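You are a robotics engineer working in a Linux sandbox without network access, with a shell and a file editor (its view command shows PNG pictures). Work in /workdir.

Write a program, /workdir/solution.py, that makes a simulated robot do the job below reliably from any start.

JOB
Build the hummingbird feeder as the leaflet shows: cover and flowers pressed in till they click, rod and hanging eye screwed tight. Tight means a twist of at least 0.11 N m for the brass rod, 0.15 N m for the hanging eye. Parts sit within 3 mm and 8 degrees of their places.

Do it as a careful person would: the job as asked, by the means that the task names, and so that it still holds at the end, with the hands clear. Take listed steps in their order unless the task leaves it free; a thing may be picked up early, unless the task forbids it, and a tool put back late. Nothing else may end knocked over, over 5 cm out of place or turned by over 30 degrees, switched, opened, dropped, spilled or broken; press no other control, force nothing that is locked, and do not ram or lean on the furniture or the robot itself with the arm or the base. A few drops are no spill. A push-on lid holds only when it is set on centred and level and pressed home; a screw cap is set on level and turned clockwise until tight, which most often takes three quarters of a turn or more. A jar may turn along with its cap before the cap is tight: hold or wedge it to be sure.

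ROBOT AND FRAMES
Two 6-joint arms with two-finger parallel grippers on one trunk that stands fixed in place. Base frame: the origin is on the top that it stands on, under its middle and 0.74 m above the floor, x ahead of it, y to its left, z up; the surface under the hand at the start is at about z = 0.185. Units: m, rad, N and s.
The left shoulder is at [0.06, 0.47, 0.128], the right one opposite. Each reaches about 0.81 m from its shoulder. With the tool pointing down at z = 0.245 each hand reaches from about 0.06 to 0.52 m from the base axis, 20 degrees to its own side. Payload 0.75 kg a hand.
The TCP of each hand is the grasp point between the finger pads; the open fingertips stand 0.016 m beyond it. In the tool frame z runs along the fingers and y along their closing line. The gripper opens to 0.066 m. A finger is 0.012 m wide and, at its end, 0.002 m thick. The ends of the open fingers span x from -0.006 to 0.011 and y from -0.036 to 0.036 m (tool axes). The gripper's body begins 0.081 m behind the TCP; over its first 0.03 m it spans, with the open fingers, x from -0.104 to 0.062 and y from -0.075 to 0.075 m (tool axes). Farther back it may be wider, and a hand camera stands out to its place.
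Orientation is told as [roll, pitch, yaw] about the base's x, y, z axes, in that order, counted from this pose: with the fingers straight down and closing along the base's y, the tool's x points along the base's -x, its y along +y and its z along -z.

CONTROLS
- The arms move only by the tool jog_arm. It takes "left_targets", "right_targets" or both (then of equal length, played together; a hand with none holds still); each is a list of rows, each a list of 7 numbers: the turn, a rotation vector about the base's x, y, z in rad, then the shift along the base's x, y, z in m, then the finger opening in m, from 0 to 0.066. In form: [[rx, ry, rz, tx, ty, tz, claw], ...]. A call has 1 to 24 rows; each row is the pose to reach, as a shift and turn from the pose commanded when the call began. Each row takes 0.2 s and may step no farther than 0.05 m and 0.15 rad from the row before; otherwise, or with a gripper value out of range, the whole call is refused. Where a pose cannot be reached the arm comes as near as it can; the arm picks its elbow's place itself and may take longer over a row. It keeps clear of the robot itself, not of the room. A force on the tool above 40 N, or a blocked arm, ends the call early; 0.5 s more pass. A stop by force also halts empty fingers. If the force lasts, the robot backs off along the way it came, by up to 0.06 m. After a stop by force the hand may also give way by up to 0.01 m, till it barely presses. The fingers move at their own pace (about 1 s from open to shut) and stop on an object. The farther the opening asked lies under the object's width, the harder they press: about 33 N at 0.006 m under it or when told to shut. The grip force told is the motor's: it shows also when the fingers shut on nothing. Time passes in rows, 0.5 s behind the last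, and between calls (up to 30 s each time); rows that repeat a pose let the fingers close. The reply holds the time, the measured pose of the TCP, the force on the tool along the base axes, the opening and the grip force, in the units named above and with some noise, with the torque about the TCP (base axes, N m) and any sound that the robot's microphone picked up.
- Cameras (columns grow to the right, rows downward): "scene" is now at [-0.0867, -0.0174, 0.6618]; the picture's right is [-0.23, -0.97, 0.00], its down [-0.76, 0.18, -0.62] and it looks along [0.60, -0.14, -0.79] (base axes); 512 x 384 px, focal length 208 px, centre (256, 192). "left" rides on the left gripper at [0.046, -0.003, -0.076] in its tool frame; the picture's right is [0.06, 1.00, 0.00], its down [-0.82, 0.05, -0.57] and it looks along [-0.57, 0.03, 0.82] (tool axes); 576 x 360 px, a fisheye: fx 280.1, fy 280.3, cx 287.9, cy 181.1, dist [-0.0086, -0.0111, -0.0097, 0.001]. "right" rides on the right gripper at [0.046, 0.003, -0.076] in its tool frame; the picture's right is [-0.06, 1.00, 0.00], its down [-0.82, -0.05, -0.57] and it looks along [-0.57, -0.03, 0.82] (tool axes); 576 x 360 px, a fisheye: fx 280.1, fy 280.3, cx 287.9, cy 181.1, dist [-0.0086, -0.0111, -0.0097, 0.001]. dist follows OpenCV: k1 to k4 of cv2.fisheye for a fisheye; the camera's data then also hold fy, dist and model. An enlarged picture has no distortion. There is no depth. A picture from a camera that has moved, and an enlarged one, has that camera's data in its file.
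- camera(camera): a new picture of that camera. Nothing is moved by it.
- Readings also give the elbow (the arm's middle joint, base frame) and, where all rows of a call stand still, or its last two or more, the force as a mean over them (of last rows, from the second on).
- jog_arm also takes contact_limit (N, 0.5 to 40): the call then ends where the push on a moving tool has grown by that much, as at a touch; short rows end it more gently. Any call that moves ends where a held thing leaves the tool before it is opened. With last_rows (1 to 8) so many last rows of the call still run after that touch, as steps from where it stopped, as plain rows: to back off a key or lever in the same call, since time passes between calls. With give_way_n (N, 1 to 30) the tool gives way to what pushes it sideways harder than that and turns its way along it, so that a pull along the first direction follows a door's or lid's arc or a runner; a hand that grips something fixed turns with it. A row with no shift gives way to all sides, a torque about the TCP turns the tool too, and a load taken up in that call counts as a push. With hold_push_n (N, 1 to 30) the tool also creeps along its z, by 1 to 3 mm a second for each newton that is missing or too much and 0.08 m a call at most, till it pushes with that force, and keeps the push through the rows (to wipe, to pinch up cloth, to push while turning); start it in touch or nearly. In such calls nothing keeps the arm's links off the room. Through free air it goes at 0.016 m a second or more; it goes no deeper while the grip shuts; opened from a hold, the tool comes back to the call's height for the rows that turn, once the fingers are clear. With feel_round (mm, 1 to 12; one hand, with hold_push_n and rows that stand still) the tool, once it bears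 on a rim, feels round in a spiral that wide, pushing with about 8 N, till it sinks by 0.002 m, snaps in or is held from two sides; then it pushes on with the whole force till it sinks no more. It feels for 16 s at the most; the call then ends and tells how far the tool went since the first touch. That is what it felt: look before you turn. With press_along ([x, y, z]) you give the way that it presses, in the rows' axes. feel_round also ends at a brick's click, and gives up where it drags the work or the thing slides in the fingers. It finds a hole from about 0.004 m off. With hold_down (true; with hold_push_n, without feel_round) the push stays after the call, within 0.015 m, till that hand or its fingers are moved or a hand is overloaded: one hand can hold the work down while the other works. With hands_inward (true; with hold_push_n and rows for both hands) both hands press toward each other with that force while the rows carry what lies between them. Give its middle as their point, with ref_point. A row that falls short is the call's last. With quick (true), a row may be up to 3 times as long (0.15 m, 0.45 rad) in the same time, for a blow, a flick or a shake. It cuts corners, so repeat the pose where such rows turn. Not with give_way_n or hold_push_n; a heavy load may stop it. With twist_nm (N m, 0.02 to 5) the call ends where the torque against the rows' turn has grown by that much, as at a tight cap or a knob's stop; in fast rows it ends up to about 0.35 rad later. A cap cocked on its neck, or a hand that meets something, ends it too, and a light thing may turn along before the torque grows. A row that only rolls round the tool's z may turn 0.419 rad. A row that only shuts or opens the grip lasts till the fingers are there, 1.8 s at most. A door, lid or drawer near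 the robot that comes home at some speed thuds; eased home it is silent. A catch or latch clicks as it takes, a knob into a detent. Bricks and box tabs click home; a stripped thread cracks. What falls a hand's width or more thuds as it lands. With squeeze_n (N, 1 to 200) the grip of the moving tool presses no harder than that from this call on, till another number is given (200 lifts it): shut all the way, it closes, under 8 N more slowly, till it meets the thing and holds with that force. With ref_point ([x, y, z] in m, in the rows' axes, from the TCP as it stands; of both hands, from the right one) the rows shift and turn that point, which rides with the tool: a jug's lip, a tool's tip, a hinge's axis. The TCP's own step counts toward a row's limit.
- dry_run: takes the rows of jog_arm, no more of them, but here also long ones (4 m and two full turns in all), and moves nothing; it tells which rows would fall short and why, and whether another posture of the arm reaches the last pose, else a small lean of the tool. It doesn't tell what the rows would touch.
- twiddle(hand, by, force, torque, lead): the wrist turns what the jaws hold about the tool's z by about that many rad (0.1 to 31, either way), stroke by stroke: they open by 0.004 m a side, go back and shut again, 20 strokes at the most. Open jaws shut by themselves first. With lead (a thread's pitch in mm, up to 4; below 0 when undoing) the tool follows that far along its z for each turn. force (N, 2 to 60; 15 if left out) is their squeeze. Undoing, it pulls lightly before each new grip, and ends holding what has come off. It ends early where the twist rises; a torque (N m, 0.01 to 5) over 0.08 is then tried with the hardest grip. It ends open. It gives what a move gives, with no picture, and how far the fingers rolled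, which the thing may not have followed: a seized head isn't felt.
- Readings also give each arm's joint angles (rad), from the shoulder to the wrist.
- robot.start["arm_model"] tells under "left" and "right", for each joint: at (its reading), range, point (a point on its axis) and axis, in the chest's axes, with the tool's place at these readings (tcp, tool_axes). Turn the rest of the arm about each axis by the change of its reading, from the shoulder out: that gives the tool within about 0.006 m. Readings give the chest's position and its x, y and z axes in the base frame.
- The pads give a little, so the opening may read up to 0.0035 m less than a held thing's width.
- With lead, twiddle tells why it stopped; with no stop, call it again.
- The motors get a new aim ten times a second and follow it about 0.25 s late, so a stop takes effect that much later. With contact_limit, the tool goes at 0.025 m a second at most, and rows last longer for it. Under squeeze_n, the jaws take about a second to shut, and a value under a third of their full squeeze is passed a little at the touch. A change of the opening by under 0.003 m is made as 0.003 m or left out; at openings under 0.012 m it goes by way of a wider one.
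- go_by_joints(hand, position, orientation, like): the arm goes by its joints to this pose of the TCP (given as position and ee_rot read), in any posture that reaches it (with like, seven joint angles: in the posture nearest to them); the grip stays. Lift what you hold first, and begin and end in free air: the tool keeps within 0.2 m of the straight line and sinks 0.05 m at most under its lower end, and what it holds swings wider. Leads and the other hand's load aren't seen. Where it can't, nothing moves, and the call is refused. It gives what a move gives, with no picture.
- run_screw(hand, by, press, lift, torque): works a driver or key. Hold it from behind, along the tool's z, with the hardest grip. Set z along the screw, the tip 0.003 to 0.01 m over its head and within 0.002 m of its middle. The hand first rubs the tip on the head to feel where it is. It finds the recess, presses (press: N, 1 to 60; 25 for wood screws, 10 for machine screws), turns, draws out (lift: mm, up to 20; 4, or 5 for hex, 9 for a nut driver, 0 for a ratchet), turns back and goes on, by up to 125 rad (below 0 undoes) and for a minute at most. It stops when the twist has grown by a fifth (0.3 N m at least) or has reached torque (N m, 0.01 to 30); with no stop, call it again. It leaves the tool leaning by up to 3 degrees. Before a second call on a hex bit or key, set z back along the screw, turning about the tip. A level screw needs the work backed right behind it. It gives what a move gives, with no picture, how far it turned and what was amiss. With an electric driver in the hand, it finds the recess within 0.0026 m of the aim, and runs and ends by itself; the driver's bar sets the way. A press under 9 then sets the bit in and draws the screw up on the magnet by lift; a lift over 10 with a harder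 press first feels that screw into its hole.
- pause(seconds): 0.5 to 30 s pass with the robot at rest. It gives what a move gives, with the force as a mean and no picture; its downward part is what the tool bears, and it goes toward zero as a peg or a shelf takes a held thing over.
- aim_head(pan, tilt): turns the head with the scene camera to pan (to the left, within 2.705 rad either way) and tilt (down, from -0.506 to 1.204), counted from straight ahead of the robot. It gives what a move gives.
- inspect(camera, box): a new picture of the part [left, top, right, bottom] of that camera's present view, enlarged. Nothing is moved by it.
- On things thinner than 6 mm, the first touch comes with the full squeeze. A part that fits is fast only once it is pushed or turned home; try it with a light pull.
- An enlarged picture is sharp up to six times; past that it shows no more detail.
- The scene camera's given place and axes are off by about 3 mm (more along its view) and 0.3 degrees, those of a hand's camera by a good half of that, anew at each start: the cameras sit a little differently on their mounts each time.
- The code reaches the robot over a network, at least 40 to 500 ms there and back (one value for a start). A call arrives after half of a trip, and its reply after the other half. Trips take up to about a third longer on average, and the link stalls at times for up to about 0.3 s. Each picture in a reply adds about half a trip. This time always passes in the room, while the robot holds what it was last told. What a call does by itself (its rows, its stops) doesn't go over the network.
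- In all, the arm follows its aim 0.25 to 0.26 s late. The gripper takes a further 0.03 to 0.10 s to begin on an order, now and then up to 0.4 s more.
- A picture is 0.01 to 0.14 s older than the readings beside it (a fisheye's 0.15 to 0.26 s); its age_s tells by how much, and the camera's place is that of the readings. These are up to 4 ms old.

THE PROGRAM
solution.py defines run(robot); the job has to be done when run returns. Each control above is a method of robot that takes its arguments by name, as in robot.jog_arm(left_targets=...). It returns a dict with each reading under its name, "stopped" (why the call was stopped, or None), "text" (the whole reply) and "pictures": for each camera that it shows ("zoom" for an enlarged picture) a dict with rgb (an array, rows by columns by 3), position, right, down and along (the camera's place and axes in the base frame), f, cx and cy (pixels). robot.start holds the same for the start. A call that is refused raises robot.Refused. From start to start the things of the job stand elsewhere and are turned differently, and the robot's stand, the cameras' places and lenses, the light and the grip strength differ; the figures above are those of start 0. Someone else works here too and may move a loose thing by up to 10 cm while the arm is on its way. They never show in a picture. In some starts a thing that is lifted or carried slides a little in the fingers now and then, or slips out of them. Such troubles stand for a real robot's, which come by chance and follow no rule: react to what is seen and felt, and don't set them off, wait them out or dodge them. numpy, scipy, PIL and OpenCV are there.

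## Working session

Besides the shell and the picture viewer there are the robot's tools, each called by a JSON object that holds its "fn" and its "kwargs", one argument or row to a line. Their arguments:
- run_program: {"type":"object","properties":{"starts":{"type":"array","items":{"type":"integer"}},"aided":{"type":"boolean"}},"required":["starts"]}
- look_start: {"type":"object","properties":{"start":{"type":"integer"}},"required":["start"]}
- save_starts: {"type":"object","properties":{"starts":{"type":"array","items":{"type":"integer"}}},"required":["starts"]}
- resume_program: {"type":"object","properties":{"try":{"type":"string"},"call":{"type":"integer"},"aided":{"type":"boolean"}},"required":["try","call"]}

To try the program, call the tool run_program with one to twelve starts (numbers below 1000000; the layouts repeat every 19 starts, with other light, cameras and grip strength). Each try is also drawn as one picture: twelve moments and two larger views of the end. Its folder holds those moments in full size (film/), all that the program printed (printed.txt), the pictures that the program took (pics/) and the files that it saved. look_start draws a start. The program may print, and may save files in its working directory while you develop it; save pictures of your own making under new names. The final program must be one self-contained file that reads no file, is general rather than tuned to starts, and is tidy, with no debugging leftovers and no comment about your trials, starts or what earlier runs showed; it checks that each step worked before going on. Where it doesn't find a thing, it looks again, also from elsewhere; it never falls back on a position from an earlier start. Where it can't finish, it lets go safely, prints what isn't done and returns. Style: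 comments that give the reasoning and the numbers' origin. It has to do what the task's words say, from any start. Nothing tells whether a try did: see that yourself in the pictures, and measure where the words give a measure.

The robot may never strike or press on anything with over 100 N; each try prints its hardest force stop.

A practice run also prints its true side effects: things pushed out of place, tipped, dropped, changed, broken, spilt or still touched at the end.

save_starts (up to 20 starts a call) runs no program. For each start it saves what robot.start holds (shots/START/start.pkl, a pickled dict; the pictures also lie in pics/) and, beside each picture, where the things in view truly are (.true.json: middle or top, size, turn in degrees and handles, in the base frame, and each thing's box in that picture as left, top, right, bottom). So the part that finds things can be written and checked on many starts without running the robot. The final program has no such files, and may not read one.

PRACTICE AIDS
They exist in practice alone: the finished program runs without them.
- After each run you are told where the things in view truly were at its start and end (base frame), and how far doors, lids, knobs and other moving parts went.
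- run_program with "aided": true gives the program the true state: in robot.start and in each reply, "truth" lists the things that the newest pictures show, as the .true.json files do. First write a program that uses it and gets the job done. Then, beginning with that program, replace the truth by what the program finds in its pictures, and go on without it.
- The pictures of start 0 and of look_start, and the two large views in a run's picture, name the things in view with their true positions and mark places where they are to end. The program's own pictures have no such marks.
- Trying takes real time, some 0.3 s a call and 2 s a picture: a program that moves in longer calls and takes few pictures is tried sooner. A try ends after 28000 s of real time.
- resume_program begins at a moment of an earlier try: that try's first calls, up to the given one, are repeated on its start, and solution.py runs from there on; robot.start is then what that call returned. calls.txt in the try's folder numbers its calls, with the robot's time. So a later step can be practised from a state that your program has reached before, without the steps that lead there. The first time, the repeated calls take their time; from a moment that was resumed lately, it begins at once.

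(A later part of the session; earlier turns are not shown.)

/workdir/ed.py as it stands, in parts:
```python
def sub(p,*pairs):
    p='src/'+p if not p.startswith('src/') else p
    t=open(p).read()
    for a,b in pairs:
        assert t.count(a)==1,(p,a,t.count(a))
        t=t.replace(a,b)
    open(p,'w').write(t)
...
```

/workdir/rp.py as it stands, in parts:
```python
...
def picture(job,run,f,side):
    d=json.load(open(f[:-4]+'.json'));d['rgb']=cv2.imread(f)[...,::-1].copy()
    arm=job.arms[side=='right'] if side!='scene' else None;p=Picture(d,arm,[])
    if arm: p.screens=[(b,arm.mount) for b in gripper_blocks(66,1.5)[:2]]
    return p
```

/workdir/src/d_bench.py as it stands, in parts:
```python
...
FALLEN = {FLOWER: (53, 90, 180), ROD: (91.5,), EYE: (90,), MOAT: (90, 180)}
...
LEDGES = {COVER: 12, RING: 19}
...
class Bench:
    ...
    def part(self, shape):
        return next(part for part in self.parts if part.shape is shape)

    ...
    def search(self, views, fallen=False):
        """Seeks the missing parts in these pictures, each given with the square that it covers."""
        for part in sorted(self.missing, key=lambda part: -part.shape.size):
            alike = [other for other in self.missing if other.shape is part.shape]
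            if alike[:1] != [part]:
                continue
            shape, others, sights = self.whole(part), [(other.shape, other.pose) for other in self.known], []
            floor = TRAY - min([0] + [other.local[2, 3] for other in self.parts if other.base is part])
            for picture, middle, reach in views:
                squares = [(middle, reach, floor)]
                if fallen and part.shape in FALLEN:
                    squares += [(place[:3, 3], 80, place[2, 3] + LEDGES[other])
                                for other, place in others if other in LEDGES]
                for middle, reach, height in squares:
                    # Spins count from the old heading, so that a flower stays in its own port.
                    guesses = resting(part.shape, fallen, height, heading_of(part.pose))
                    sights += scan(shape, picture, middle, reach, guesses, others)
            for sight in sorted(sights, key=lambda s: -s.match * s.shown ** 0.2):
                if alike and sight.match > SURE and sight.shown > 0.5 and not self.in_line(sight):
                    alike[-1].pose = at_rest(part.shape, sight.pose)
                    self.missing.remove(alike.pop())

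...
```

```bash
cd /workdir && cat src/a_core.py src/b_vision.py
```

```text
import itertools

import cv2
import numpy as np
from scipy.spatial import ConvexHull
from scipy.spatial.transform import Rotation

# ----------------------------------------------------------------------------------------------
# Poses: 4 x 4 matrices in the base frame. Lengths are millimetres; only the calls use metres.
# ----------------------------------------------------------------------------------------------

UP = np.array([0.0, 0.0, 1.0])
FINGERS_DOWN = np.diag([-1.0, 1.0, -1.0])
DEG = np.pi / 180


class Trouble(Exception):
    """A step did not work as it should. lost is a part that has to be sought again."""

    def __init__(self, text, lost=None):
        super().__init__(text)
        self.lost = lost


def norm(v):
    return float(np.linalg.norm(v))


def unit(v):
    return v / (np.linalg.norm(v, axis=-1, keepdims=True) + 1e-12)


def turn(vector):
    return Rotation.from_rotvec(vector).as_matrix()


def turn_between(a, b):
    """The least rotation vector that takes the unit vector a to b."""
    return unit(np.cross(a, b)) * np.arccos(np.clip(a @ b, -1, 1))


def pose(place=(0, 0, 0), axes=np.eye(3)):
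    result = np.eye(4)
    result[:3, :3], result[:3, 3] = axes, place
    return result


def inverse(a):
    return pose(-a[:3, :3].T @ a[:3, 3], a[:3, :3].T)


def carry(a, points):
    return np.asarray(points, float) @ a[:3, :3].T + a[:3, 3]


def shifted(a, by):
    return pose(a[:3, 3] + by, a[:3, :3])


def turned(a, vector, about):
    return pose(about + turn(vector) @ (a[:3, 3] - about), turn(vector) @ a[:3, :3])


def spun(a, angle):
    return a @ pose(axes=turn(UP * angle))


def difference(a, b):
    """The shift and the rotation vector that lead from pose a to pose b."""
    return b[:3, 3] - a[:3, 3], Rotation.from_matrix(b[:3, :3] @ a[:3, :3].T).as_rotvec()


def between(a, b, share):
    shift, vector = difference(a, b)
    return pose(a[:3, 3] + share * shift, turn(share * vector) @ a[:3, :3])


def lean_of(a):
    """The angle between a part's axis and the vertical."""
    return float(np.arccos(np.clip(a[2, 2], -1, 1)))


def upright(a):
    """The same place and heading, with the axis set vertical."""
    return turned(a, turn_between(a[:3, 2], UP), a[:3, 3])


def tool_axes(heading, tilt):
    """The tool with its fingers tilted from straight down toward the heading, camera behind."""
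    return Rotation.from_euler("ZY", [heading, -tilt]).as_matrix() @ FINGERS_DOWN


def camera_pose(data):
    return pose(1000 * np.asarray(data["position"], float),
                Rotation.from_matrix(np.array([data["right"], data["down"], data["along"]]).T).as_matrix())


# ----------------------------------------------------------------------------------------------
# The parts, as edges to look for and as solids that hide edges. A part's origin is the middle
# of its foot, its z runs up its axis.
# ----------------------------------------------------------------------------------------------


def circle(radius, z, x=0.0, y=0.0, middle=0.0, span=2 * np.pi, count=None):
    """Points of a level circle or arc, each with its tangent."""
    count = count or int(min(90, 10 + 1.6 * radius) * span / (2 * np.pi)) + 1
    a = middle + span * ((np.arange(count) + 0.5) / count - 0.5)
    return np.c_[x + radius * np.cos(a), y + radius * np.sin(a), z + 0 * a, -np.sin(a), np.cos(a), 0 * a]


def line(start, end, count):
    start, end = np.array(start, float), np.array(end, float)
    return np.c_[np.linspace(start, end, count), np.tile(unit(end - start), (count, 1))]


def around(radius, count):
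    return [(radius * np.cos(a), radius * np.sin(a)) for a in 2 * np.pi * np.arange(count) / count]


def wire(middle, radius):
    """Points of a round wire's skin, 15 degrees apart round its middle line, each with its normal."""
    first = unit(np.cross(middle[:, 3:], (0.3, 0.5, 0.8)))
    normals = np.vstack([x * first + y * np.cross(middle[:, 3:], first) for x, y in around(1, 24)])
    return np.c_[np.tile(middle[:, :3], (24, 1)) + radius * normals, normals]


class Shape:
    """What shows: creases, which are fixed edges, sides, which are upright cylinders (radius,
    bottom, top, x, y), and wires. What hides: tubes (inner, outer, bottom, top, x, y) and balls
    (middles, radius); veils are clear tubes, which only take the colour from other parts.
    spin is the turn after which the part looks the same, 0 for a round one."""

    def __init__(self, name, colour, creases, sides=(), wires=(), tubes=(), veils=(), balls=None, spin=0.0):
        self.name, self.colour, self.balls, self.spin = name, colour, balls, spin
        self.creases, self.skin = np.vstack(creases), np.vstack([np.zeros((0, 6)), *wires])
        self.sides = [(*side, 0.0, 0.0)[:5] for side in sides]
        self.tubes, self.veils = ([(*tube, 0.0, 0.0)[:6] for tube in kind] for kind in (tubes, veils))
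        self.points = points = self.edges(np.array([1e3, 0, 1e3]))[:, :3]
        self.height = points[:, 2].max()
        self.radius = np.linalg.norm(points[:, :2], axis=1).max()
        self.middle = np.array([0, 0, self.height / 2])
        self.hull = np.array([(x, y, z) for x, y in around(1.04 * self.radius, 12) for z in (0, self.height)])
        self.size = np.linalg.norm(points - self.middle, axis=1).max()

    def edges(self, eye):
        """The creases and the outlines as they show from the eye, in the part's frame."""
        found = [self.creases]
        for radius, bottom, top, x, y in self.sides:
            toward = np.arctan2(eye[1] - y, eye[0] - x)
            half = np.arccos(min(1.0, radius / (np.hypot(eye[0] - x, eye[1] - y) + 1e-9)))
            for a in (toward - half, toward + half):
                foot = (x + radius * np.cos(a), y + radius * np.sin(a))
                found.append(line((*foot, bottom + 0.7), (*foot, top - 0.7), int(3 + (top - bottom) / 3)))
        rays = unit(self.skin[:, :3] - eye)
        grazed = abs((rays * self.skin[:, 3:]).sum(1)) < 0.11
        return np.vstack(found + [np.c_[self.skin[grazed, :3], np.cross(rays[grazed], self.skin[grazed, 3:])]])

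    def hides(self, points, eye, own=False):
        """Which points have one of the solids, shrunk by 0.3 mm, between them and the eye."""
        way, hidden = eye - points, np.zeros(len(points), bool)
        flat = (way[:, :2] ** 2).sum(1) + 1e-9
        rise = np.where(abs(way[:, 2]) < 1e-6, 1e-6, way[:, 2])
        for inner, outer, bottom, top, x, y in self.tubes + ([] if own else self.veils):
            start = points[:, :2] - (x, y)
            nearest = -(start * way[:, :2]).sum(1) / flat
            miss = (start ** 2).sum(1) / flat - nearest ** 2
            within = np.sqrt(np.maximum((outer - 0.3) ** 2 / flat - miss, 0))
            bore = np.sqrt(np.maximum((inner + 0.3) ** 2 / flat - miss, 0)) * (inner > 0)
            a, b = (bottom + 0.3 - points[:, 2]) / rise, (top - 0.3 - points[:, 2]) / rise
            enter = np.maximum(np.maximum(np.minimum(a, b), nearest - within), 0)
            leave = np.minimum(np.minimum(np.maximum(a, b), nearest + within), 1)
            hidden |= (leave > enter) & ~((enter > nearest - bore) & (leave < nearest + bore))
        if self.balls:
            middles, radius = self.balls
            to = middles - points[:, None]
            ahead = (to * unit(way)[:, None]).sum(2).clip(0)
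            hidden |= ((to ** 2).sum(2) - ahead ** 2).min(1, initial=1e3) < (radius - 0.3) ** 2
        return hidden


class Group:
    """Parts that are fast to one another, seen as one shape in the frame of the first."""

    def __init__(self, members):
        self.members, first = members, members[0][0]
        self.name, self.colour, self.spin = first.name, None, first.spin
        self.radius, self.middle, self.size = first.radius, first.middle, first.size

    def edges(self, eye):
        found = [(local, shape.edges(carry(inverse(local), eye))) for shape, local in self.members]
        return np.vstack([np.c_[carry(local, edges[:, :3]), edges[:, 3:] @ local[:3, :3].T] for local, edges in found])

    def hides(self, points, eye, own=False):
        return np.any([shape.hides(carry(inverse(local), points), carry(inverse(local), eye), own)
                       for shape, local in self.members], axis=0)


class Block:
    """A convex body, such as a piece of a gripper."""

    def __init__(self, corners, margin=0.0):
        hull = ConvexHull(corners)
        self.corners = corners[hull.vertices]
        self.faces = np.unique(hull.equations.round(6), axis=0) - [0, 0, 0, margin]

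    def gap(self, points):
        """The distance to the nearest point; beside an edge it is reckoned a little short."""
        return (points @ self.faces[:, :3].T + self.faces[:, 3]).max(1).min(initial=1e3)

    def hides(self, points, eye):
        start = points @ self.faces[:, :3].T + self.faces[:, 3]
        slope = (eye - points) @ self.faces[:, :3].T
        share = -start / np.where(abs(slope) < 1e-9, 1e-9, slope)
        return np.where(slope < 0, share, 0).max(1).clip(0) < np.where(slope >= 0, share, 1).min(1).clip(None, 1)


def gripper_blocks(width, margin=0.0):
    """Both fingers, each widening from 12 x 2 mm at its end to 55 x 19 mm, and the body."""
    sections = (16, (-4, 8), (0, 2)), (-45, (-22, 33), (2, 21)), (-75, (-22, 28), (2, 21))
    fingers = [[(x, side * (width / 2 + y), z) for z, xs, ys in sections for x in xs for y in ys] for side in (1, -1)]
    body = list(itertools.product((-104, 62), (-75, 75), (-81, -180)))
    return [Block(np.array(corners, float), margin) for corners in (*fingers, body)]


# The sizes are measured in enlarged pictures from the hand cameras.
PORTS = around(48, 3)
BASIN = Shape("basin", None,
              [circle(68.6, 36.6), circle(66.4, 36.6), circle(76, 4.8), circle(76, 6.7), circle(70, 6.7),
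               circle(8, 4.6), circle(2.1, 65), circle(3, 58.2)],
              sides=[(8, 6, 55), (3, 58, 64), (70, 8, 34)], tubes=[(70, 76, 4.8, 6.7), (0, 3, 58, 64.3)],
              veils=[(66.4, 69, 0, 36.6)])
RING = Shape("perch ring", "red", [circle(radius, z) for radius in (71.2, 75) for z in (0, 13.3)],
             wires=[wire(circle(96.1, 25.5), 2.95)] + [wire(line((*a, 11), (*b, 22), 8), 2.5)
                                                      for a, b in zip(around(78, 4), around(92, 4))],
             tubes=[(71.2, 75, 0, 13.3), (94, 98.2, 23.5, 27.5)], spin=np.pi / 2)
COVER = Shape("cover", "red",
              [circle(74, 0), circle(74, 12), circle(17, 12), circle(17, 30), circle(8.6, 30)]
              + [circle(radius, 14, *port) for port in PORTS for radius in (11, 6.1)],
              sides=[(17, 12, 30), (74, 0, 12)], tubes=[(8.6, 74, 0, 12), (8.6, 17, 11, 30)], spin=2 * np.pi / 3)
FLOWER = Shape("flower", "yellow",
               [circle(1.6, 19.7), circle(3.5, 0)]
               + [circle(radius, z, x, y, np.arctan2(y, x), 2.2)
                  for radius, out, z in ((6.3, 7.7, 13.2), (6.5, 8, 22), (5.45, 6.5, 23)) for x, y in around(out, 6)],
               sides=[(4.5, 1, 10)] + [(6.4, 15, 21, *petal) for petal in around(7.9, 6)],
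               tubes=[(8, 12.5, 18, 22), (0, 9, 13, 19.8), (0, 4.5, 1, 14)]
               + [(0, 6.55, 13, 19.8, *petal) for petal in around(7.7, 6)], spin=np.pi / 3)
ROD = Shape("brass rod", "brass",
            [circle(10.7, 0), circle(9.4, 19), circle(4, 19), circle(9, 66.5), circle(9, 69.7), circle(3, 69.7),
             circle(3, 94), circle(2, 103)],
            sides=[(10.8, 0, 18), (4, 19, 66.5), (3, 69.7, 94)],
            tubes=[(0, 10.7, 0, 18), (0, 4, 0, 67), (0, 9, 66.5, 69.7), (0, 3, 0, 102)])
MOAT = Shape("moat cup", "red", [circle(24, 0), circle(24, 23), circle(21.1, 23), circle(7, 26), circle(3.55, 26)],
             sides=[(24, 0, 23), (7, 5, 26)], tubes=[(21.1, 24, 0, 23), (3.55, 24, 0, 3), (3.55, 7, 0, 26)])
LOOP = circle(12.8, 0, count=64)[:, [0, 2, 1, 3, 5, 4]] + [0, 0, 30.1, 0, 0, 0]
EYE = Shape("hanging eye", "brass", [circle(10.7, 0, count=40), circle(10.7, 14.6), circle(9.2, 16, count=40)],
            sides=[(10.8, 0, 15)], wires=[wire(LOOP[::2], 2.15)], tubes=[(0, 10.7, 0, 14.6), (0, 9.2, 0, 16)],
            balls=(LOOP[:, :3], 2.15), spin=np.pi)
# The leaflet stands on a board that leans back toward the robot, on a plate with two ribs.
BOARD = np.vstack([line((-58, -208, 263), (-58, 208, 263), 40)]
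                  + [line((-58, y, 263), (97, y, 3), 25) for y in (-208, 208)])
LEAFLET = Shape("leaflet", None,
                [BOARD[:40], line((-99, -207, 3), (-99, 207, 3), 40)]
                + [line((-99, y, 3), (60, y, 3), 25) for y in (-207, 207)]
                + [line((-87, y, 5), (-30, y, 200), 25) for y in (-125, 125)])


# ----------------------------------------------------------------------------------------------
# Seeing: a part's pose is the one at which its edges lie on the picture's edges.
# ----------------------------------------------------------------------------------------------


def colour_mask(rgb, colour):
    """By ratios, and loosely, as the colour cast varies: wood may pass for yellow."""
    red, green, blue = cv2.GaussianBlur(rgb.astype(np.float32), (0, 0), 0.8).transpose(2, 0, 1) + 1
    is_red = (green < 0.62 * red) & (green - blue < 0.4 * (red - green)) & (red > 40)
    is_yellow = (blue < 0.66 * green) & (green - blue > 0.5 * (red - green)) & (red > 50)
    # Brass mirrors the red parts beside it.
    return {"red": is_red, "yellow": is_yellow, "brass": is_yellow | (blue < 0.55 * red) & (red > 30)}[colour]


class Picture:
    """An enlarged picture, which has no distortion."""

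    def __init__(self, data, arm, screens):
        self.rgb, self.arm, self.screens = np.asarray(data["rgb"]), arm, screens
        self.focal, self.centre = data["f"], np.array([data["cx"], data["cy"]]) - 0.5
        self.smooth = cv2.GaussianBlur(self.rgb.astype(np.float32), (0, 0), 0.8)
        self.given = camera_pose(data)
        self.fields = {}
        if arm:
            self.joints = arm.backward(self.given @ inverse(arm.mount))

    @property
    def tool(self):
        return self.arm.forward(self.joints + self.arm.offset)

    @property
    def pose(self):
        return self.tool @ self.arm.mount if self.arm else self.given

    def doubt(self, place, across):
        """How far a resting part may seem off its place: across, in height (mm), in lean (rad)."""
        lean = 0.005
        if self.arm:
            rates = self.arm.rates(self.joints)[3:5]
            lean += np.sqrt(np.trace(rates @ np.linalg.solve(self.arm.certainty, rates.T)))
        return across, 6 + 100 * lean, lean + 0.15 * (lean_of(place) > 0.1)

    def pixels(self, points):
        """Where points of the camera's frame show."""
        return self.focal * points[..., :2] / np.maximum(points[..., 2:], 1.0) + self.centre

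    def rays(self, pixels):
        return np.c_[pixels - self.centre, np.full(len(pixels), self.focal)] @ self.pose[:3, :3].T

    def holds(self, pixels):
        return np.all((pixels > 3) & (pixels < np.array(self.rgb.shape[1::-1]) - 4), axis=-1)

    def outline(self, shape, local, screens):
        """The unhidden edge points of a part at a pose in the camera's frame: the points in
        that frame, their pixels and the normals there."""
        eye = inverse(local)[:3, 3]
        edges = shape.edges(eye)
        edges = edges[~shape.hides(edges[:, :3], eye, own=True)]
        points = carry(local, edges[:, :3])
        seen = np.ones(len(points), bool)
        for screen, into in screens:
            seen &= ~screen.hides(carry(into, points), into[:3, 3])
        points, tangents = points[seen], edges[seen, 3:] @ local[:3, :3].T
        pixels = self.pixels(points)
        along = unit(self.pixels(points + 0.05 * tangents) - pixels)
        return points, pixels, np.c_[-along[:, 1], along[:, 0]]

    def field(self, colour, blur):
        """The edges' directions as doubled angles, of length 1 where the edge is clear. Clutter
        cancels out in them. Only edges beside the colour count."""
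        key = colour, round(blur, 1)
        if key not in self.fields:
            dx, dy = (cv2.Sobel(self.smooth, -1, *order) / 8 for order in ((1, 0), (0, 1)))
            xx, yy, xy = (cv2.GaussianBlur(v.sum(2), (0, 0), 1.0) for v in (dx * dx, dy * dy, dx * dy))
            field = np.dstack([xx - yy, 2 * xy]) / (xx + yy + 12)[..., None]
            if colour:
                field *= cv2.dilate(colour_mask(self.rgb, colour).astype(np.uint8), np.ones((7, 7)))[..., None]
            self.fields[key] = cv2.GaussianBlur(field, (0, 0), blur)
        return self.fields[key]

    def edge_offsets(self, pixels, normals, reach):
        """How far along each normal the edge lies, or nan. From afar it isn't clear which edge
        is the right one, so all pull alike."""
        steps = np.arange(-reach - 1, reach + 1.01, 0.5)
        profile = 0
        for aside in (-1.5, 0, 1.5):
            at = (pixels + aside * normals[:, ::-1] * (-1, 1))[:, None] + normals[:, None] * steps[:, None]
            profile += cv2.remap(self.smooth, at.astype(np.float32), None, cv2.INTER_LINEAR,
                                 borderMode=cv2.BORDER_REPLICATE) / 3
        slope = np.linalg.norm(profile[:, 2:] - profile[:, :-2], axis=2)
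        before, here, after, steps = slope[:, :-2], slope[:, 1:-1], slope[:, 2:], steps[2:-2]
        merit = ((here >= after) & (here > before) & (here > 2.5)) * np.sqrt(here.clip(0, 15))
        merit = merit * np.exp(-2 * (steps / (reach + 1)) ** 2)
        if reach > 3:
            return np.where(merit.any(1), merit @ steps / (merit.sum(1) + 1e-9), np.nan)
        best = np.arange(len(pixels)), merit.argmax(1)
        nudge = 0.25 * (before - after)[best] / np.minimum((before - 2 * here + after)[best], -1e-6)
        return np.where(merit[best] > 0, steps[best[1]] + nudge, np.nan)


class Sight:
    """A part as one picture shows it. match is the share of its unhidden edge that was found."""

    def __init__(self, shape, picture, local, spread, match, shown):
        self.shape, self.picture, self.local = shape, picture, local
        self.spread, self.match, self.shown = spread, match, shown

    @property
    def pose(self):
        return self.picture.pose @ self.local


def screens_in(picture, others):
    """What may hide a part, each with the step from the camera's frame into its own."""
    camera = picture.pose
    return picture.screens + [(shape, inverse(place) @ camera) for shape, place in others]


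def fit(shape, picture, guess, doubt, others=(), widest=12):
    """Gauss-Newton steps from a guess, with edges sought ever nearer, down to 2 pixels.
    doubt holds how far the guess may be off: across, in height (mm) and in lean (rad)."""
    camera, screens = picture.pose, screens_in(picture, others)
    weights = 1 / np.array([doubt[0], doubt[0], doubt[1], doubt[2], doubt[2], doubt[2]]) ** 2
    prior = np.diag(weights)
    prior[3:, 3:] += np.outer(guess[:3, 2], guess[:3, 2]) * (10 - weights[5])
    now, normal = guess, prior
    for reach in np.r_[np.geomspace(widest, 2, widest + 2), 2]:
        points, pixels, normals = picture.outline(shape, inverse(camera) @ now, screens)
        inside = picture.holds(pixels)
        if inside.sum() < 12:
            return Sight(shape, picture, inverse(camera) @ now, np.linalg.inv(prior), 0.0, 0.0)
        points, pixels, normals = points[inside], pixels[inside], normals[inside]
        offsets = picture.edge_offsets(pixels, normals, round(reach))
        found, offsets = ~np.isnan(offsets), np.nan_to_num(offsets)
        rates = np.c_[picture.focal * normals, -((pixels - picture.centre) * normals).sum(1)] / points[:, 2:]
        rates = rates @ camera[:3, :3].T
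        rates = np.c_[rates, np.cross(carry(camera, points) - now[:3, 3], rates)]
        trust = found / (1 + (offsets / (0.3 * reach)) ** 2) ** 2 / (0.3 * reach) ** 2
        normal = prior + rates.T @ (trust[:, None] * rates)
        step = np.linalg.solve(normal, rates.T @ (trust * offsets) + prior @ np.concatenate(difference(now, guess)))
        now = pose(now[:3, 3] + step[:3], turn(step[3:]) @ now[:3, :3])
    # An edge counts as found within a pixel, or within the 0.15 mm to which the sizes are known.
    good = found & (abs(offsets) < max(1.0, 0.15 * picture.focal / points[:, 2].mean()))
    field = picture.field(shape.colour, 0.5)[tuple(np.round(pixels[:, ::-1]).astype(int).T)]
    good &= (field * doubled(normals)).sum(1) > 0.1
    whole = len(picture.outline(shape, inverse(camera) @ now, [])[0])
    return Sight(shape, picture, inverse(camera) @ now, np.linalg.inv(normal), good.mean(), len(good) / whole)


def doubled(normals):
    return np.c_[normals[:, 0] ** 2 - normals[:, 1] ** 2, 2 * normals[:, 0] * normals[:, 1]]


def ticks(span, step, most):
    """0, and to either side of it up to so many values, about a step apart, within the span."""
    count = min(int(span / step), most)
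    return np.arange(-count, count + 1) * span / (count + 0.5)


def spins(shape, guess, step=4):
    """The guess, spun all round in steps that move the part's rim by about so many mm."""
    return [spun(guess, angle) for angle in ticks(shape.spin / 2, step / shape.radius, 12)]


def variations(shape, guess, heights, leans, twists=(0,)):
    middle = carry(guess, shape.middle)
    return [shifted(turned(spun(guess, twist), guess[:3, :2] @ (x, y), middle), UP * height)
            for height, x, y, twist in itertools.product(heights, leans, leans, twists)]


def hunt(shape, picture, guesses, reach, others=(), keep=3):
    """Slides each guess over a level square of that reach, and gives the poses whose edges
    agree best with the picture's."""
    camera, screens, ranked = picture.pose, screens_in(picture, others), []
    scale = picture.focal / max(carry(inverse(camera), guesses[0][:3, 3])[2], 30)
    step = max(reach / 14, 2 / scale)
    field = picture.field(shape.colour, max(1.0, 0.6 * step * scale))
    steps = step * np.arange(-round(reach / step), round(reach / step) + 1)
    shifts = np.array([(x, y, 0) for x in steps for y in steps])
    for guess in guesses:
        points, _, normals = picture.outline(shape, inverse(camera) @ guess, screens)
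        if len(points) < 12:
            continue
        pixels = picture.pixels(points + (shifts @ camera[:3, :3])[:, None])
        met = cv2.remap(field, pixels.astype(np.float32), None, cv2.INTER_LINEAR)
        scores = (met * doubled(normals)).sum((1, 2)) / (len(points) + 30)
        grid = scores.reshape(len(steps), -1).astype(np.float32)
        peaks = np.flatnonzero(grid >= cv2.dilate(grid, np.ones((3, 3))))
        ranked += [(scores[i], shifted(guess, shifts[i])) for i in peaks[np.argsort(-scores[peaks])[:keep]]]
    return sorted(ranked, key=lambda entry: -entry[0])[:keep]


def locate(shape, picture, guesses, reach, doubt, others=(), any_spin=True):
    """The best sight of a part within reach of one of the guesses."""
    guess, rim = guesses[0], 1 / shape.size
    guesses = [varied for guess in guesses
               for varied in variations(shape, guess, ticks(doubt[1], 4, 2), ticks(doubt[2], 3 * rim, 2))]
    starts = [place for _, place in hunt(shape, picture, guesses, reach, others, keep=2)]
    if any_spin and shape.spin:
        starts = [best for place in starts for _, best in hunt(shape, picture, spins(shape, place), 3, others, 1)]
    # Glints on brass can lead a fit away from a start that is good already, hence the narrow ones.
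    best = max((fit(shape, picture, place, doubt, others, widest) for place in [guess] + starts for widest in (12, 4)),
               key=lambda sight: sight.match)
    # A fit can catch on a neighbouring edge. A start some 2 mm further along may free it.
    while 0.25 < best.match < 0.85:
        near = variations(shape, best.pose, ticks(min(doubt[1], 3), 2, 1), ticks(min(doubt[2], 3 * rim), rim, 1),
                          ticks(min(shape.spin, 3 / shape.radius), 1e-3, 1))
        before = best.match
        best = max([best] + [fit(shape, picture, place, doubt, others, 5)
                             for _, place in hunt(shape, picture, near, 3, others)], key=lambda sight: sight.match)
        if best.match < before + 0.03:
            break
    return best


def patches(picture):
    """Rays to the patches whose yellow is clearly fuller than the wood's: flowers and brass."""
    _, green, blue = picture.smooth.transpose(2, 0, 1) + 4
    fullness = (1 - blue / green) * (green > 25)
    mask = cv2.GaussianBlur(np.float32(fullness > np.percentile(fullness, 95) + 0.07), (0, 0), 2.5) > 0.3
    _, _, extents, middles = cv2.connectedComponentsWithStats(np.uint8(mask))
    return picture.rays(middles[1:][extents[1:, cv2.CC_STAT_AREA] > 80])


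def scan(shape, picture, middle, reach, guesses, others):
    """Sights of a part within a square of the table, lying as one of the guesses does at the origin."""
    camera, found = picture.pose, []
    if shape.colour in ("yellow", "brass"):
        heights = np.array([carry(guess, shape.middle)[2] for guess in guesses])
        for ray in patches(picture):
            spots = (camera[:3, 3] + np.outer(heights - camera[2, 3], ray / ray[2])) * (1, 1, 0)
            if ray[2] < 0 and abs(spots[0] - middle)[:2].max() < reach + 42:
                found += hunt(shape, picture, list(map(shifted, guesses, spots)), 6 + 0.4 * shape.size, keep=4)
    else:
        steps, ranked = 80 * np.arange(-(reach // 80), reach // 80 + 1), []
        for spot in itertools.product(middle[0] + steps, middle[1] + steps, [0]):
            if np.all(abs(picture.pixels(carry(inverse(camera), spot)) / picture.rgb.shape[1::-1] - 0.5) < 0.6):
                ranked += hunt(shape, picture, [shifted(guess, spot) for guess in guesses], 42, keep=2)
        for score, place in sorted(ranked, key=lambda entry: -entry[0]):
            if len(found) < 4 and all(norm(place[:3, 3] - other[:3, 3]) > 15 for _, other in found):
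                found.append((score, place))
    return [locate(shape, picture, [place], 4, picture.doubt(place, 5), others) for _, place in found]
```

```bash
cd /workdir && cat src/c_arm.py; cat k2.py; cat ev.py; cat src/full.py src/drop.py src/dropA.py
```

```text
# ----------------------------------------------------------------------------------------------
# The arms. Joints here: waist, upper arm's elevation, elbow's bend, forearm roll, wrist pitch,
# wrist roll.
# ----------------------------------------------------------------------------------------------

OPEN = 66.0
WRIST_TO_TOOL = np.array([[0.0, 0, 1], [0, 1, 0], [-1, 0, 0]])
# A joint rests SAG short of its command under the arm's weight, and friction lets it stop up to
# SLACK to either side of that (rad): the middle and half the gap of where it stops coming from
# above and from below. The shoulder's grow with the wrist's reach, by the second row for each metre.
SAG = np.array([[0.0, -3, -5.5, 0, 0, 0], [0, 57, 0, 0, 0, 0]]) * 1e-3
SLACK = np.array([[2.5, 6, 7, 1.5, 2.8, 3], [0, 29, 0, 0, 0, 0]]) * 1e-3
# N m a radian, from the torque readings while the tool is pressed on the table.
STIFFNESS = np.array([150.0, 300, 450, 63, 200, 30])
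# The ranges of arm_model in these joints. The elbow stays bent and the wrist unstraightened,
# as the arm loses a freedom there.
LOWEST = np.array([-3.0, 0.17, 0.2, -2.9, 0.15, -3.0])
HIGHEST = np.array([3.0, 3.1, 2.85, 2.9, 2.17, 3.0])
# Kept free in plans, for the joints' offsets (up to 6 degrees) and for later corrections.
SPARE = np.array([0.1, 0.08, 0.28, 0.2, 0.12, 0.15])


class Arm:
    """One arm. Poses given to it and told by it are true ones, as far as it is calibrated."""

    def __init__(self, robot, side):
        self.robot, self.side = robot, side
        start = robot.start
        model = start["arm_model"][side]
        points = 1000 * np.array(model["point"] + [model["tcp"]])
        self.shoulder = points[1] + 1000 * np.array(start["chest position"])
        self.links = [norm(points[b] - points[a]) for a, b in ((1, 3), (3, 5), (5, 7))]
        self.offset, self.bias = np.zeros(6), np.zeros(6)
        self.opening, self.in_step, self.board = OPEN, False, np.zeros((0, 3))
        self.held, self.grip, self.source, self.clicked = None, None, None, False
        self.take(start)
        self.command = self.joints
        self.mount = inverse(self.forward(self.joints)) @ camera_pose(start["pictures"][side])
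        # The joints' zeros may each be some degrees off, but in such a way that the TCP is
        # only some millimetres off.
        rates = self.rates(np.array([0.0, 1.1, 1.3, 0.0, 1.3, 0.0]))[:3]
        self.certainty = np.diag(1 / (np.array([1.5, 1.5, 2, 3, 3, 3]) * DEG) ** 2) + rates.T @ rates / 4.0 ** 2

    def forward(self, joints):
        waist, upper, bend = joints[:3]
        angles = np.array([upper, upper - bend])
        out, up = self.links[:2] @ np.cos(angles), self.links[:2] @ np.sin(angles)
        axes = (Rotation.from_euler("ZY", [waist, bend - upper])
                * Rotation.from_euler("XYX", joints[3:])).as_matrix() @ WRIST_TO_TOOL
        return pose(self.shoulder + [out * np.cos(waist), out * np.sin(waist), up] + self.links[2] * axes[:, 2], axes)

    def backward(self, tool):
        first, second, hand = self.links
        wrist = tool[:3, 3] - hand * tool[:3, 2] - self.shoulder
        waist = np.arctan2(wrist[1], wrist[0])
        bend = np.arccos(np.clip((wrist @ wrist - first ** 2 - second ** 2) / (2 * first * second), -1, 1))
        upper = (np.arctan2(wrist[2], norm(wrist[:2]))
                 + np.arctan2(second * np.sin(bend), first + second * np.cos(bend)))
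        m = Rotation.from_euler("ZY", [waist, bend - upper]).as_matrix().T @ tool[:3, :3] @ WRIST_TO_TOOL.T
        return np.array([waist, upper, bend, np.arctan2(m[1, 0], -m[2, 0]),
                         np.arccos(np.clip(m[0, 0], -1, 1)), np.arctan2(m[0, 1], m[0, 2])])

    def rates(self, joints):
        """The tool's shift and turn for each radian of each joint."""
        here = self.forward(joints)
        return np.array([np.concatenate(difference(here, self.forward(joints + step)))
                         for step in 1e-6 * np.eye(6)]).T * 1e6

    def reaches(self, tool, spare=1.0):
        joints = self.backward(tool)
        return (np.all(joints - self.offset > LOWEST + spare * SPARE)
                and np.all(joints - self.offset < HIGHEST - spare * SPARE) and self.elbow_room(joints) > 15 * spare)

    def elbow_room(self, joints):
        """The gap between the leaflet's board and the links, taken as rows of balls. The upper arm
        runs 0.2 rad above the line to the elbow and then hooks down to it."""
        upper, lower = joints[1], joints[1] - joints[2]
        above, to_elbow, onward = (np.array([np.cos(joints[0]) * np.cos(a), np.sin(joints[0]) * np.cos(a), np.sin(a)])
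                                   for a in (upper + 0.2, upper, lower))
        lengths = np.linspace(0, 300, 11)
        elbow = self.shoulder + self.links[0] * to_elbow
        balls = np.vstack([self.shoulder + np.outer(lengths, above), elbow + np.outer(lengths, onward)])
        radii = np.r_[[35] * 11, 65, [45] * 10]
        return (np.linalg.norm(balls[:, None] - self.board, axis=2) - radii[:, None]).min(initial=1e3)

    def strain(self, tool):
        """A cost for a rolled wrist and a stretched elbow, which make small moves inexact. With the
        elbow bent by under 0.65 rad, friction alone can read as the 40 N that stop a move."""
        joints = self.backward(tool)
        return 4 * max(0, 0.9 - joints[2]) ** 2 + 0.3 * joints[3] ** 2 + 0.08 * joints[5] ** 2

    def within_reach(self, tool):
        """The pose, drawn toward the shoulder as far as needed."""
        for _ in range(60):
            if self.backward(tool)[2] > LOWEST[2] + 0.1:
                break
            tool = shifted(tool, 5 * unit((self.shoulder - tool[:3, 3]) * (1, 1, 0)))
        return tool

    def heading_to(self, place):
        return np.arctan2(place[1] - self.shoulder[1], place[0] - self.shoulder[0])

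    def distance_to(self, place):
        return norm(place[:2] - self.shoulder[:2])

    @property
    def tool(self):
        return self.forward(self.joints + self.offset)

    def command_for(self, joints, way=0):
        """The command under which joints that turn this way stop at these readings."""
        reach = self.links[0] * np.cos(joints[1]) + self.links[1] * np.cos(joints[1] - joints[2])
        return joints + self.bias + (1, max(reach, 200) / 1000) @ (SAG + way * SLACK)

    def take(self, reply):
        """Takes over the readings of a reply."""
        axes = Rotation.from_euler("xyz", reply[self.side + "_ee_rot"]).as_matrix() @ FINGERS_DOWN
        self.joints = self.backward(pose(1000 * np.array(reply[self.side + "_position"]), axes))
        self.width = 1000 * reply[self.side + "_gripper_width"]
        self.force = np.array(reply[self.side + "_contact_force"])
        self.torque = np.array(reply[self.side + "_ft_torque"])
        self.clicked |= "snap" in reply["text"]
        self.reply = reply

    def calibrate(self, sight):
        """Learns the joints' offsets from a level part: it seems to lean as the camera does. One
        that leans far more than they can account for really does."""
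        rows = self.rates(sight.picture.joints + self.offset)[3:5]
        errors = turn_between(sight.pose[:3, 2], UP)[:2]
        noise = 9 * sight.spread[3:5, 3:5] + np.eye(2) * (0.2 * DEG) ** 2
        # The offsets drift a little with posture and load, so old sights fade.
        spread = np.linalg.inv(self.certainty) + np.eye(6) * (0.02 * DEG) ** 2
        if errors @ np.linalg.solve(rows @ spread @ rows.T + noise, errors) > 25:
            return
        self.certainty = np.linalg.inv(spread) + rows.T @ np.linalg.solve(noise, rows)
        self.offset = self.offset + np.linalg.solve(self.certainty, rows.T @ np.linalg.solve(noise, errors))

    def jump(self, goal):
        """Rows count from the last command, which no reading tells, and which a stop of either
        arm shifts. This move gives it outright. If it is refused, rows still do, only less exactly."""
        joints = self.backward(goal) - self.offset
        command = self.command_for(joints, np.sign(np.round(joints - self.joints, 2)))
        sent = self.forward(command)
        angles = Rotation.from_matrix(sent[:3, :3] @ FINGERS_DOWN).as_euler("xyz")
        try:
            self.take(self.robot.go_by_joints(hand=self.side, position=(sent[:3, 3] / 1000).tolist(),
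                                              orientation=angles.tolist(),
                                              like=list(self.reply[self.side + "_joint angles"])))
            self.command, self.in_step = command, True
        except self.robot.Refused:
            self.move(goal)

    def send(self, commands, rest=0, **options):
        """Plays joint commands, and then so many rows at rest. Gives why it was stopped, if it was."""
        path = [self.command]
        for a, b in zip([self.command, *commands], commands):
            # A row may step 50 mm and 0.15 rad, or 0.419 rad if it only rolls.
            most = 0.135 if any((b - a)[:5]) else 0.4
            steps = [self.rates(joints) @ (b - a) for joints in (a, b)]
            count = max(max(norm(step[:3]) / 45, norm(step[3:]) / most) for step in steps)
            path += list(np.linspace(a, b, int(count) + 2)[1:])
        path += path[-1:] * rest
        for first in range(0, len(path) - 1, 24):
            piece, rows = path[first:first + 25], []
            for joints in piece[1:]:
                shift, vector = difference(self.forward(piece[0]), self.forward(joints))
                rows.append([float(v) for v in (*vector, *shift / 1000, self.opening / 1000)])
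            self.take(self.robot.jog_arm(**{self.side + "_targets": rows}, **options))
            self.command = piece[-1]
            if self.reply["stopped"]:
                self.command, self.in_step = self.joints, False
                break
        return self.reply["stopped"]

    def follow(self, route, touching=False):
        """Runs through joint readings. A joint that is to turn gets its slack added at once, so
        that all set off together. One that isn't rests in the middle of it, where it stays put."""
        ways = np.diff([self.joints, *route], axis=0)
        ways = np.sign(ways) * (abs(ways) > 2e-4)
        if self.send([self.command_for(joints, way) for joints, way in zip(route, ways)], 1):
            raise Trouble(f"the {self.side} arm was stopped: {self.reply['stopped']}")
        miss = (route[-1] - self.joints) * abs(ways[-1]) * (not touching)
        if self.in_step:
            # Each call lands some mrad off by chance, so only a share of the miss is believed.
            self.bias = self.bias + 0.2 * np.clip(miss, -0.01, 0.01)
        else:
            self.command = self.command - miss

    def line(self, start, goal, speed):
        """The joint readings, row by row, of a straight line at the speed in mm a second."""
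        shift, vector = difference(start, goal)
        count = int(np.ceil(max(norm(shift) / (0.2 * speed), norm(vector) / 0.12) - 1e-3))
        return [self.backward(between(start, goal, (i + 1) / count)) - self.offset for i in range(count)]

    def swing(self, start, goal, speed):
        """The same for a move in which all joints turn evenly."""
        count = max(len(self.line(start, goal, speed)), 1)
        return list(np.linspace(self.backward(start), self.backward(goal), count + 1)[1:] - self.offset)

    def move(self, goal, speed=120.0, touching=False):
        self.follow(self.line(self.tool, goal, speed) or [self.joints], touching)

    def steer(self, point, target):
        """The turns of shoulder, forearm and wrist that take a point of the tool to the target.
        The shoulder gives the height, the other two the place; they have the least slack."""
        step, free = np.zeros(6), [1, 3, 4]
        for _ in range(2):
            joints = self.joints + self.offset + step
            tool, rates = self.forward(joints), self.rates(joints)[:, free]
            rates = rates[:3] + np.cross(rates[3:].T, tool[:3, :3] @ point).T
            step[free] += np.linalg.lstsq(rates, target - carry(tool, point), rcond=0.02)[0]
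        return step

    def aim(self, point, target, within):
        """Trims the wrist till the shoulder alone would take the point to the target."""
        for _ in range(5):
            step = self.steer(point, target) * (0, 0, 0, 1, 1, 0)
            step *= np.linalg.norm(self.rates(self.joints)[:2] * step, axis=0) > within
            if not any(step):
                break
            self.follow([self.joints + step])

    def dip(self, by, touching=True):
        """Sinks by the shoulder alone. If that is held up, no other joint runs on sideways."""
        step = np.array([0, -by / self.rates(self.joints)[2, 1], 0, 0, 0, 0])
        self.follow([self.joints + step * share for share in np.linspace(0, 1, int(abs(by) / 5) + 2)[1:]], touching)

    def settle(self, goal, within=0.6):
        """Corrects by the readings till the TCP is at the goal. A dip lands 2 mm off by chance."""
        for _ in range(2):
            shift, vector = difference(self.tool, goal)
            if norm(shift[:2]) > 4 or norm(vector) > 1.5 * DEG:
                self.move(goal, 40)
        for _ in range(5):
            self.aim(np.zeros(3), goal[:3, 3], within)
            if abs(self.tool[2, 3] - goal[2, 3]) < 1.6:
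                break
            self.dip(0.8 * (self.tool[2, 3] - goal[2, 3]), touching=False)

    def wiggle(self):
        """Shakes the fingers 2.5 mm to and fro, each way twice, and goes on pressing as before."""
        self.send([self.command + 0.012 * way * np.eye(6)[joint] for joint in (3, 4) for way in (1, 0, -1, 0) * 2], 1)

    def bearing(self, force):
        """How far the soft joints' commands must lie ahead to bear straight down with a force."""
        return -force * self.rates(self.joints)[2] / 1000 / STIFFNESS

    def bear(self, force):
        """The reading holds the joints' friction too, which fades over some seconds of pressing."""
        for _ in range(5):
            if self.force[2] > force - 3:
                break
            self.send([self.command + self.bearing(min(force - self.force[2], 9))], 1)

    def press(self, most, step=4.0):
        """Presses harder and harder, till something clicks or the force is reached."""
        for _ in range(int(1.6 * most / step)):
            if self.clicked or self.force[2] > most or self.send([self.command + self.bearing(step)], 2):
                break

    def roll(self, to, step=0.39, sink=0.0, **options):
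        """Turns the wrist alone, by steps of so many rad a row, sinking that many mm a turn."""
        by = to - self.command[5]
        change = np.linalg.solve(self.rates(self.joints), [0, 0, -sink * by / (2 * np.pi), 0, 0, 0])
        change[5] = by
        shares = np.linspace(0, 1, int(abs(by) / step) + 2)[1:]
        return self.send(list(self.command + np.outer(shares, change)), 1, **options)

    def twist(self, point, by, force):
        """Turns clockwise about the vertical through a point of the tool, bearing down."""
        route = [self.backward(turned(self.tool, -UP * a, carry(self.tool, point))) - self.offset
                 for a in np.linspace(0, by, 7)[1:]]
        self.follow([joints + self.bearing(force) for joints in route], touching=True)

    def relax(self, opening=None):
        """Takes back whatever the command lies beyond a touch. Fingers that open meanwhile neither
        slide down what they held nor lift it."""
        self.opening = min(opening or self.opening, OPEN)
        self.send(list(np.linspace(self.command, self.command_for(self.joints), 4)[1:]), 3 if opening else 1)

    def shut(self):
        self.opening = 0.0
        self.send([self.command], 2)
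from rp import *
import sys
run=sys.argv[1];target=np.array(eval(sys.argv[2]),float);shape=eval(sys.argv[3]);lo,hi=int(sys.argv[4]),int(sys.argv[5]);floor=float(sys.argv[6])
job=load(run,3);C=calls(run)
ns=[n for n,e in C.items() if e[1]=='inspect'];fs=sorted(glob.glob(f'runs/{run}/pics/*zoom.png'));F=dict(zip(ns,fs))
ims=[]
Picture.doubt=lambda self,place,across:(across,10,0.2)
for n in ns:
    side=C[n][2]['camera']
    if side=='scene' or not lo<=n<=hi: continue
    p=picture(job,run,F[n],side);u=p.pixels(carry(inverse(p.pose),target))
    if not p.holds(u) or carry(inverse(p.pose),target)[2]<0: continue
    t=time.time();S_=scan(shape,p,target*(1,1,0),0,resting(shape,True,floor),[]);S_.sort(key=lambda s:-s.match)
    print(n,side,u,'f/d %.1f'%(p.focal/norm(p.pose[:3,3]-target)),[(round(float(s.match),2),round(s.shown,2),s.pose[:3,3].round().tolist(),round(np.degrees(lean_of(s.pose)))) for s in S_[:4]],round(time.time()-t,1))
    if S_: ims.append(draw(S_[:1],450))
sheet(ims,min(4,len(ims)))
import sys,glob,re
for d in sorted(sum([glob.glob(f'runs/{a}*') for a in sys.argv[1:]],[]),key=lambda s:(s[:8],int(s.split('start')[1]))):
    L=open(d+('/out.txt' if glob.glob(d+'/out.txt') else '/printed.txt')).read().split('\n');step='';cnt={};ev=[];low=[]
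    for l in L:
        if l.startswith('## '): step=l.split()[1]
        m=re.match(r'\s+\d+ (bring|caught=False)',l)
        if m: cnt[step,m[1]]=cnt.get((step,m[1]),0)+1
        if l.startswith(('Trying','Not done','Traceback','The ')) or ('stopped' in l and 'torque grew' not in l and 'roll=' not in l and not l.startswith('Trying')): ev.append(f'   <{step}> '+l.strip()[:170])
    print(d,' '.join(f'{k[0]}:{k[1]}x{v}' for k,v in cnt.items() if v>1 or k[1]!='bring'));print('\n'.join(ev))

_steps = Job.steps
def steps(self):
    def wrap(i, name, step):
        def go():
            print('##', i, name, 'call', SPY.n, 't', max(a.reply['t'] for a in self.arms))
            try: step()
            except (Trouble, SPY.Refused): raise
            except Exception:
                import traceback; print(traceback.format_exc()); raise
            self.done += 1; checkpoint(self, str(i)); self.done -= 1
        return name, go
    return [wrap(i, *s) for i, s in enumerate(_steps(self))]
Job.steps = steps
def traced(cls, name):
    f = getattr(cls, name)
    def g(self, *a, **k):
        r = f(self, *a, **k)
        arm = self if cls is Arm else next(x for x in a if isinstance(x, Arm))
        sh = [arm.held.shape] if arm.held and arm.held.shape is not FLOWER else [ROD, EYE] if name == 'roll' else []
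        if name != 'roll' or k: state(arm, name + ('' if r is None else '=%s' % str(r)[:12]) + ' ' + arm.side[0] + ' tilt%.0f' % np.degrees(np.arccos(-arm.tool[2, 2])), *sh, *([] if name == 'grasp' else [COVER if tr(COVER) and name == 'roll' else BASIN]))
        return r
    setattr(cls, name, g)
for c, n in ((Job, 'grasp'), (Job, 'bring'), (Job, 'insert'), (Arm, 'press'), (Arm, 'roll'), (Arm, 'twist'), (Arm, 'aim'), (Job, 'caught')): traced(c, n)
def test(job):
    job = job or Job(SPY)
    job.attempt = 0
    job.work()
    job.finish()

_recover = Job.recover
def recover(self, lost):
    if STOP_AT_TROUBLE: raise KeyboardInterrupt('stop at trouble')
    print('!! recover', lost and lost.shape.name, 'call', SPY.n)
    try: _recover(self, lost)
    except (Trouble, SPY.Refused): raise
    except Exception:
        import traceback; print(traceback.format_exc()); raise
Job.recover = recover

# practice only: let go of parts in mid-carry, to test the recovery
DROPPED = set()
_travel = Bench.travel
def travel(self, arm, goal, speed=170.0):
    part = arm.held
    key = part and (part.shape.name + ('+' if any(o.base is part for o in self.parts) else ''), self.done if part.shape is FLOWER else 0)
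    if not part or key in DROPPED or key[0] not in DROPS or sys._getframe(1).f_code.co_name == 'get_clear':
        return _travel(self, arm, goal, speed)
    DROPPED.add(key)
    share = DROPS[key[0]]
    share = share[(self.done - 4) % 3] if isinstance(share, tuple) else share
    def follow(route, touching=False):
        del arm.follow
        arm.follow(route[:max(1, int(share * len(route)))])
        arm.opening = min(arm.width + 14, OPEN); arm.send([arm.command], 4); arm.shut()
        print('!! DROP', key, 'from', (arm.tool @ arm.grip)[:3, 3], 'call', SPY.n); SPY.tell(part.shape)
        raise Trouble('the held thing left the tool (test)')
    arm.follow = follow
    _travel(self, arm, goal, speed)
Bench.travel = travel
_search = Bench.search
def search(self, views, fallen=False):
    before = list(self.missing); t = time.process_time()
    _search(self, views, fallen)
    if before: print(' search', SPY.n, 'fallen' * fallen, [(p.shape.name, p.place.round(), round(lean_of(p.pose) / DEG)) for p in before if p not in self.missing], '%.0fs' % (time.process_time() - t))
Bench.search = search
DROPS = {'flower': (0.1, 0.5, 0.9), 'brass rod': 0.1, 'moat cup': 0.2, 'hanging eye': 0.2, 'cover+': 0.5}
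```

```bash
cd /workdir && cat ed.py && python3 - <<'E'
from ed import *
sub('src/b_vision.py',
 ('''def scan(shape, picture, middle, reach, guesses, others):
    """Sights of a part within a square of the table, lying as one of the guesses does at the origin."""''',
  '''def scan(shape, picture, middle, reach, guesses, others, doubt=None):
    """Sights of a part within a square of the table, lying as one of the guesses does at the origin."""'''),
 ('''4, picture.doubt(place, 5), others) for _, place in found]''','''4, doubt or picture.doubt(place, 5), others) for _, place in found]'''))
sub('src/d_bench.py',
 ('''                squares = [(middle, reach, floor)]
                if fallen and part.shape in FALLEN:
                    squares += [(place[:3, 3], 80, place[2, 3] + LEDGES[other])
                                for other, place in others if other in LEDGES]
''','''                squares, doubt = [(middle, reach, floor)], None
                if fallen and part.shape in FALLEN:
                    # A small part may have lodged on a wide one, and then leans by some degrees more.
                    doubt = 5, 10, 0.2
                    squares += [(place[:3, 3], 80, place[2, 3] + LEDGES[other])
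                                for other, place in others if other in LEDGES]
'''),
 ('''scan(shape, picture, middle, reach, guesses, others)
''','''scan(shape, picture, middle, reach, guesses, others, doubt)
'''))
E
python3 build.py debug full
```

```text
def sub(p,*pairs):
    p='src/'+p if not p.startswith('src/') else p
    t=open(p).read()
    for a,b in pairs:
        assert t.count(a)==1,(p,a,t.count(a))
        t=t.replace(a,b)
    open(p,'w').write(t)
def cut(p,start,end,new):
    p='src/'+p;t=open(p).read()
    assert t.count(start)==1,(start,t.count(start))
    i=t.index(start);j=t.index(end,i+1) if end else len(t)
    open(p,'w').write(t[:i]+new+t[j:])
built
```

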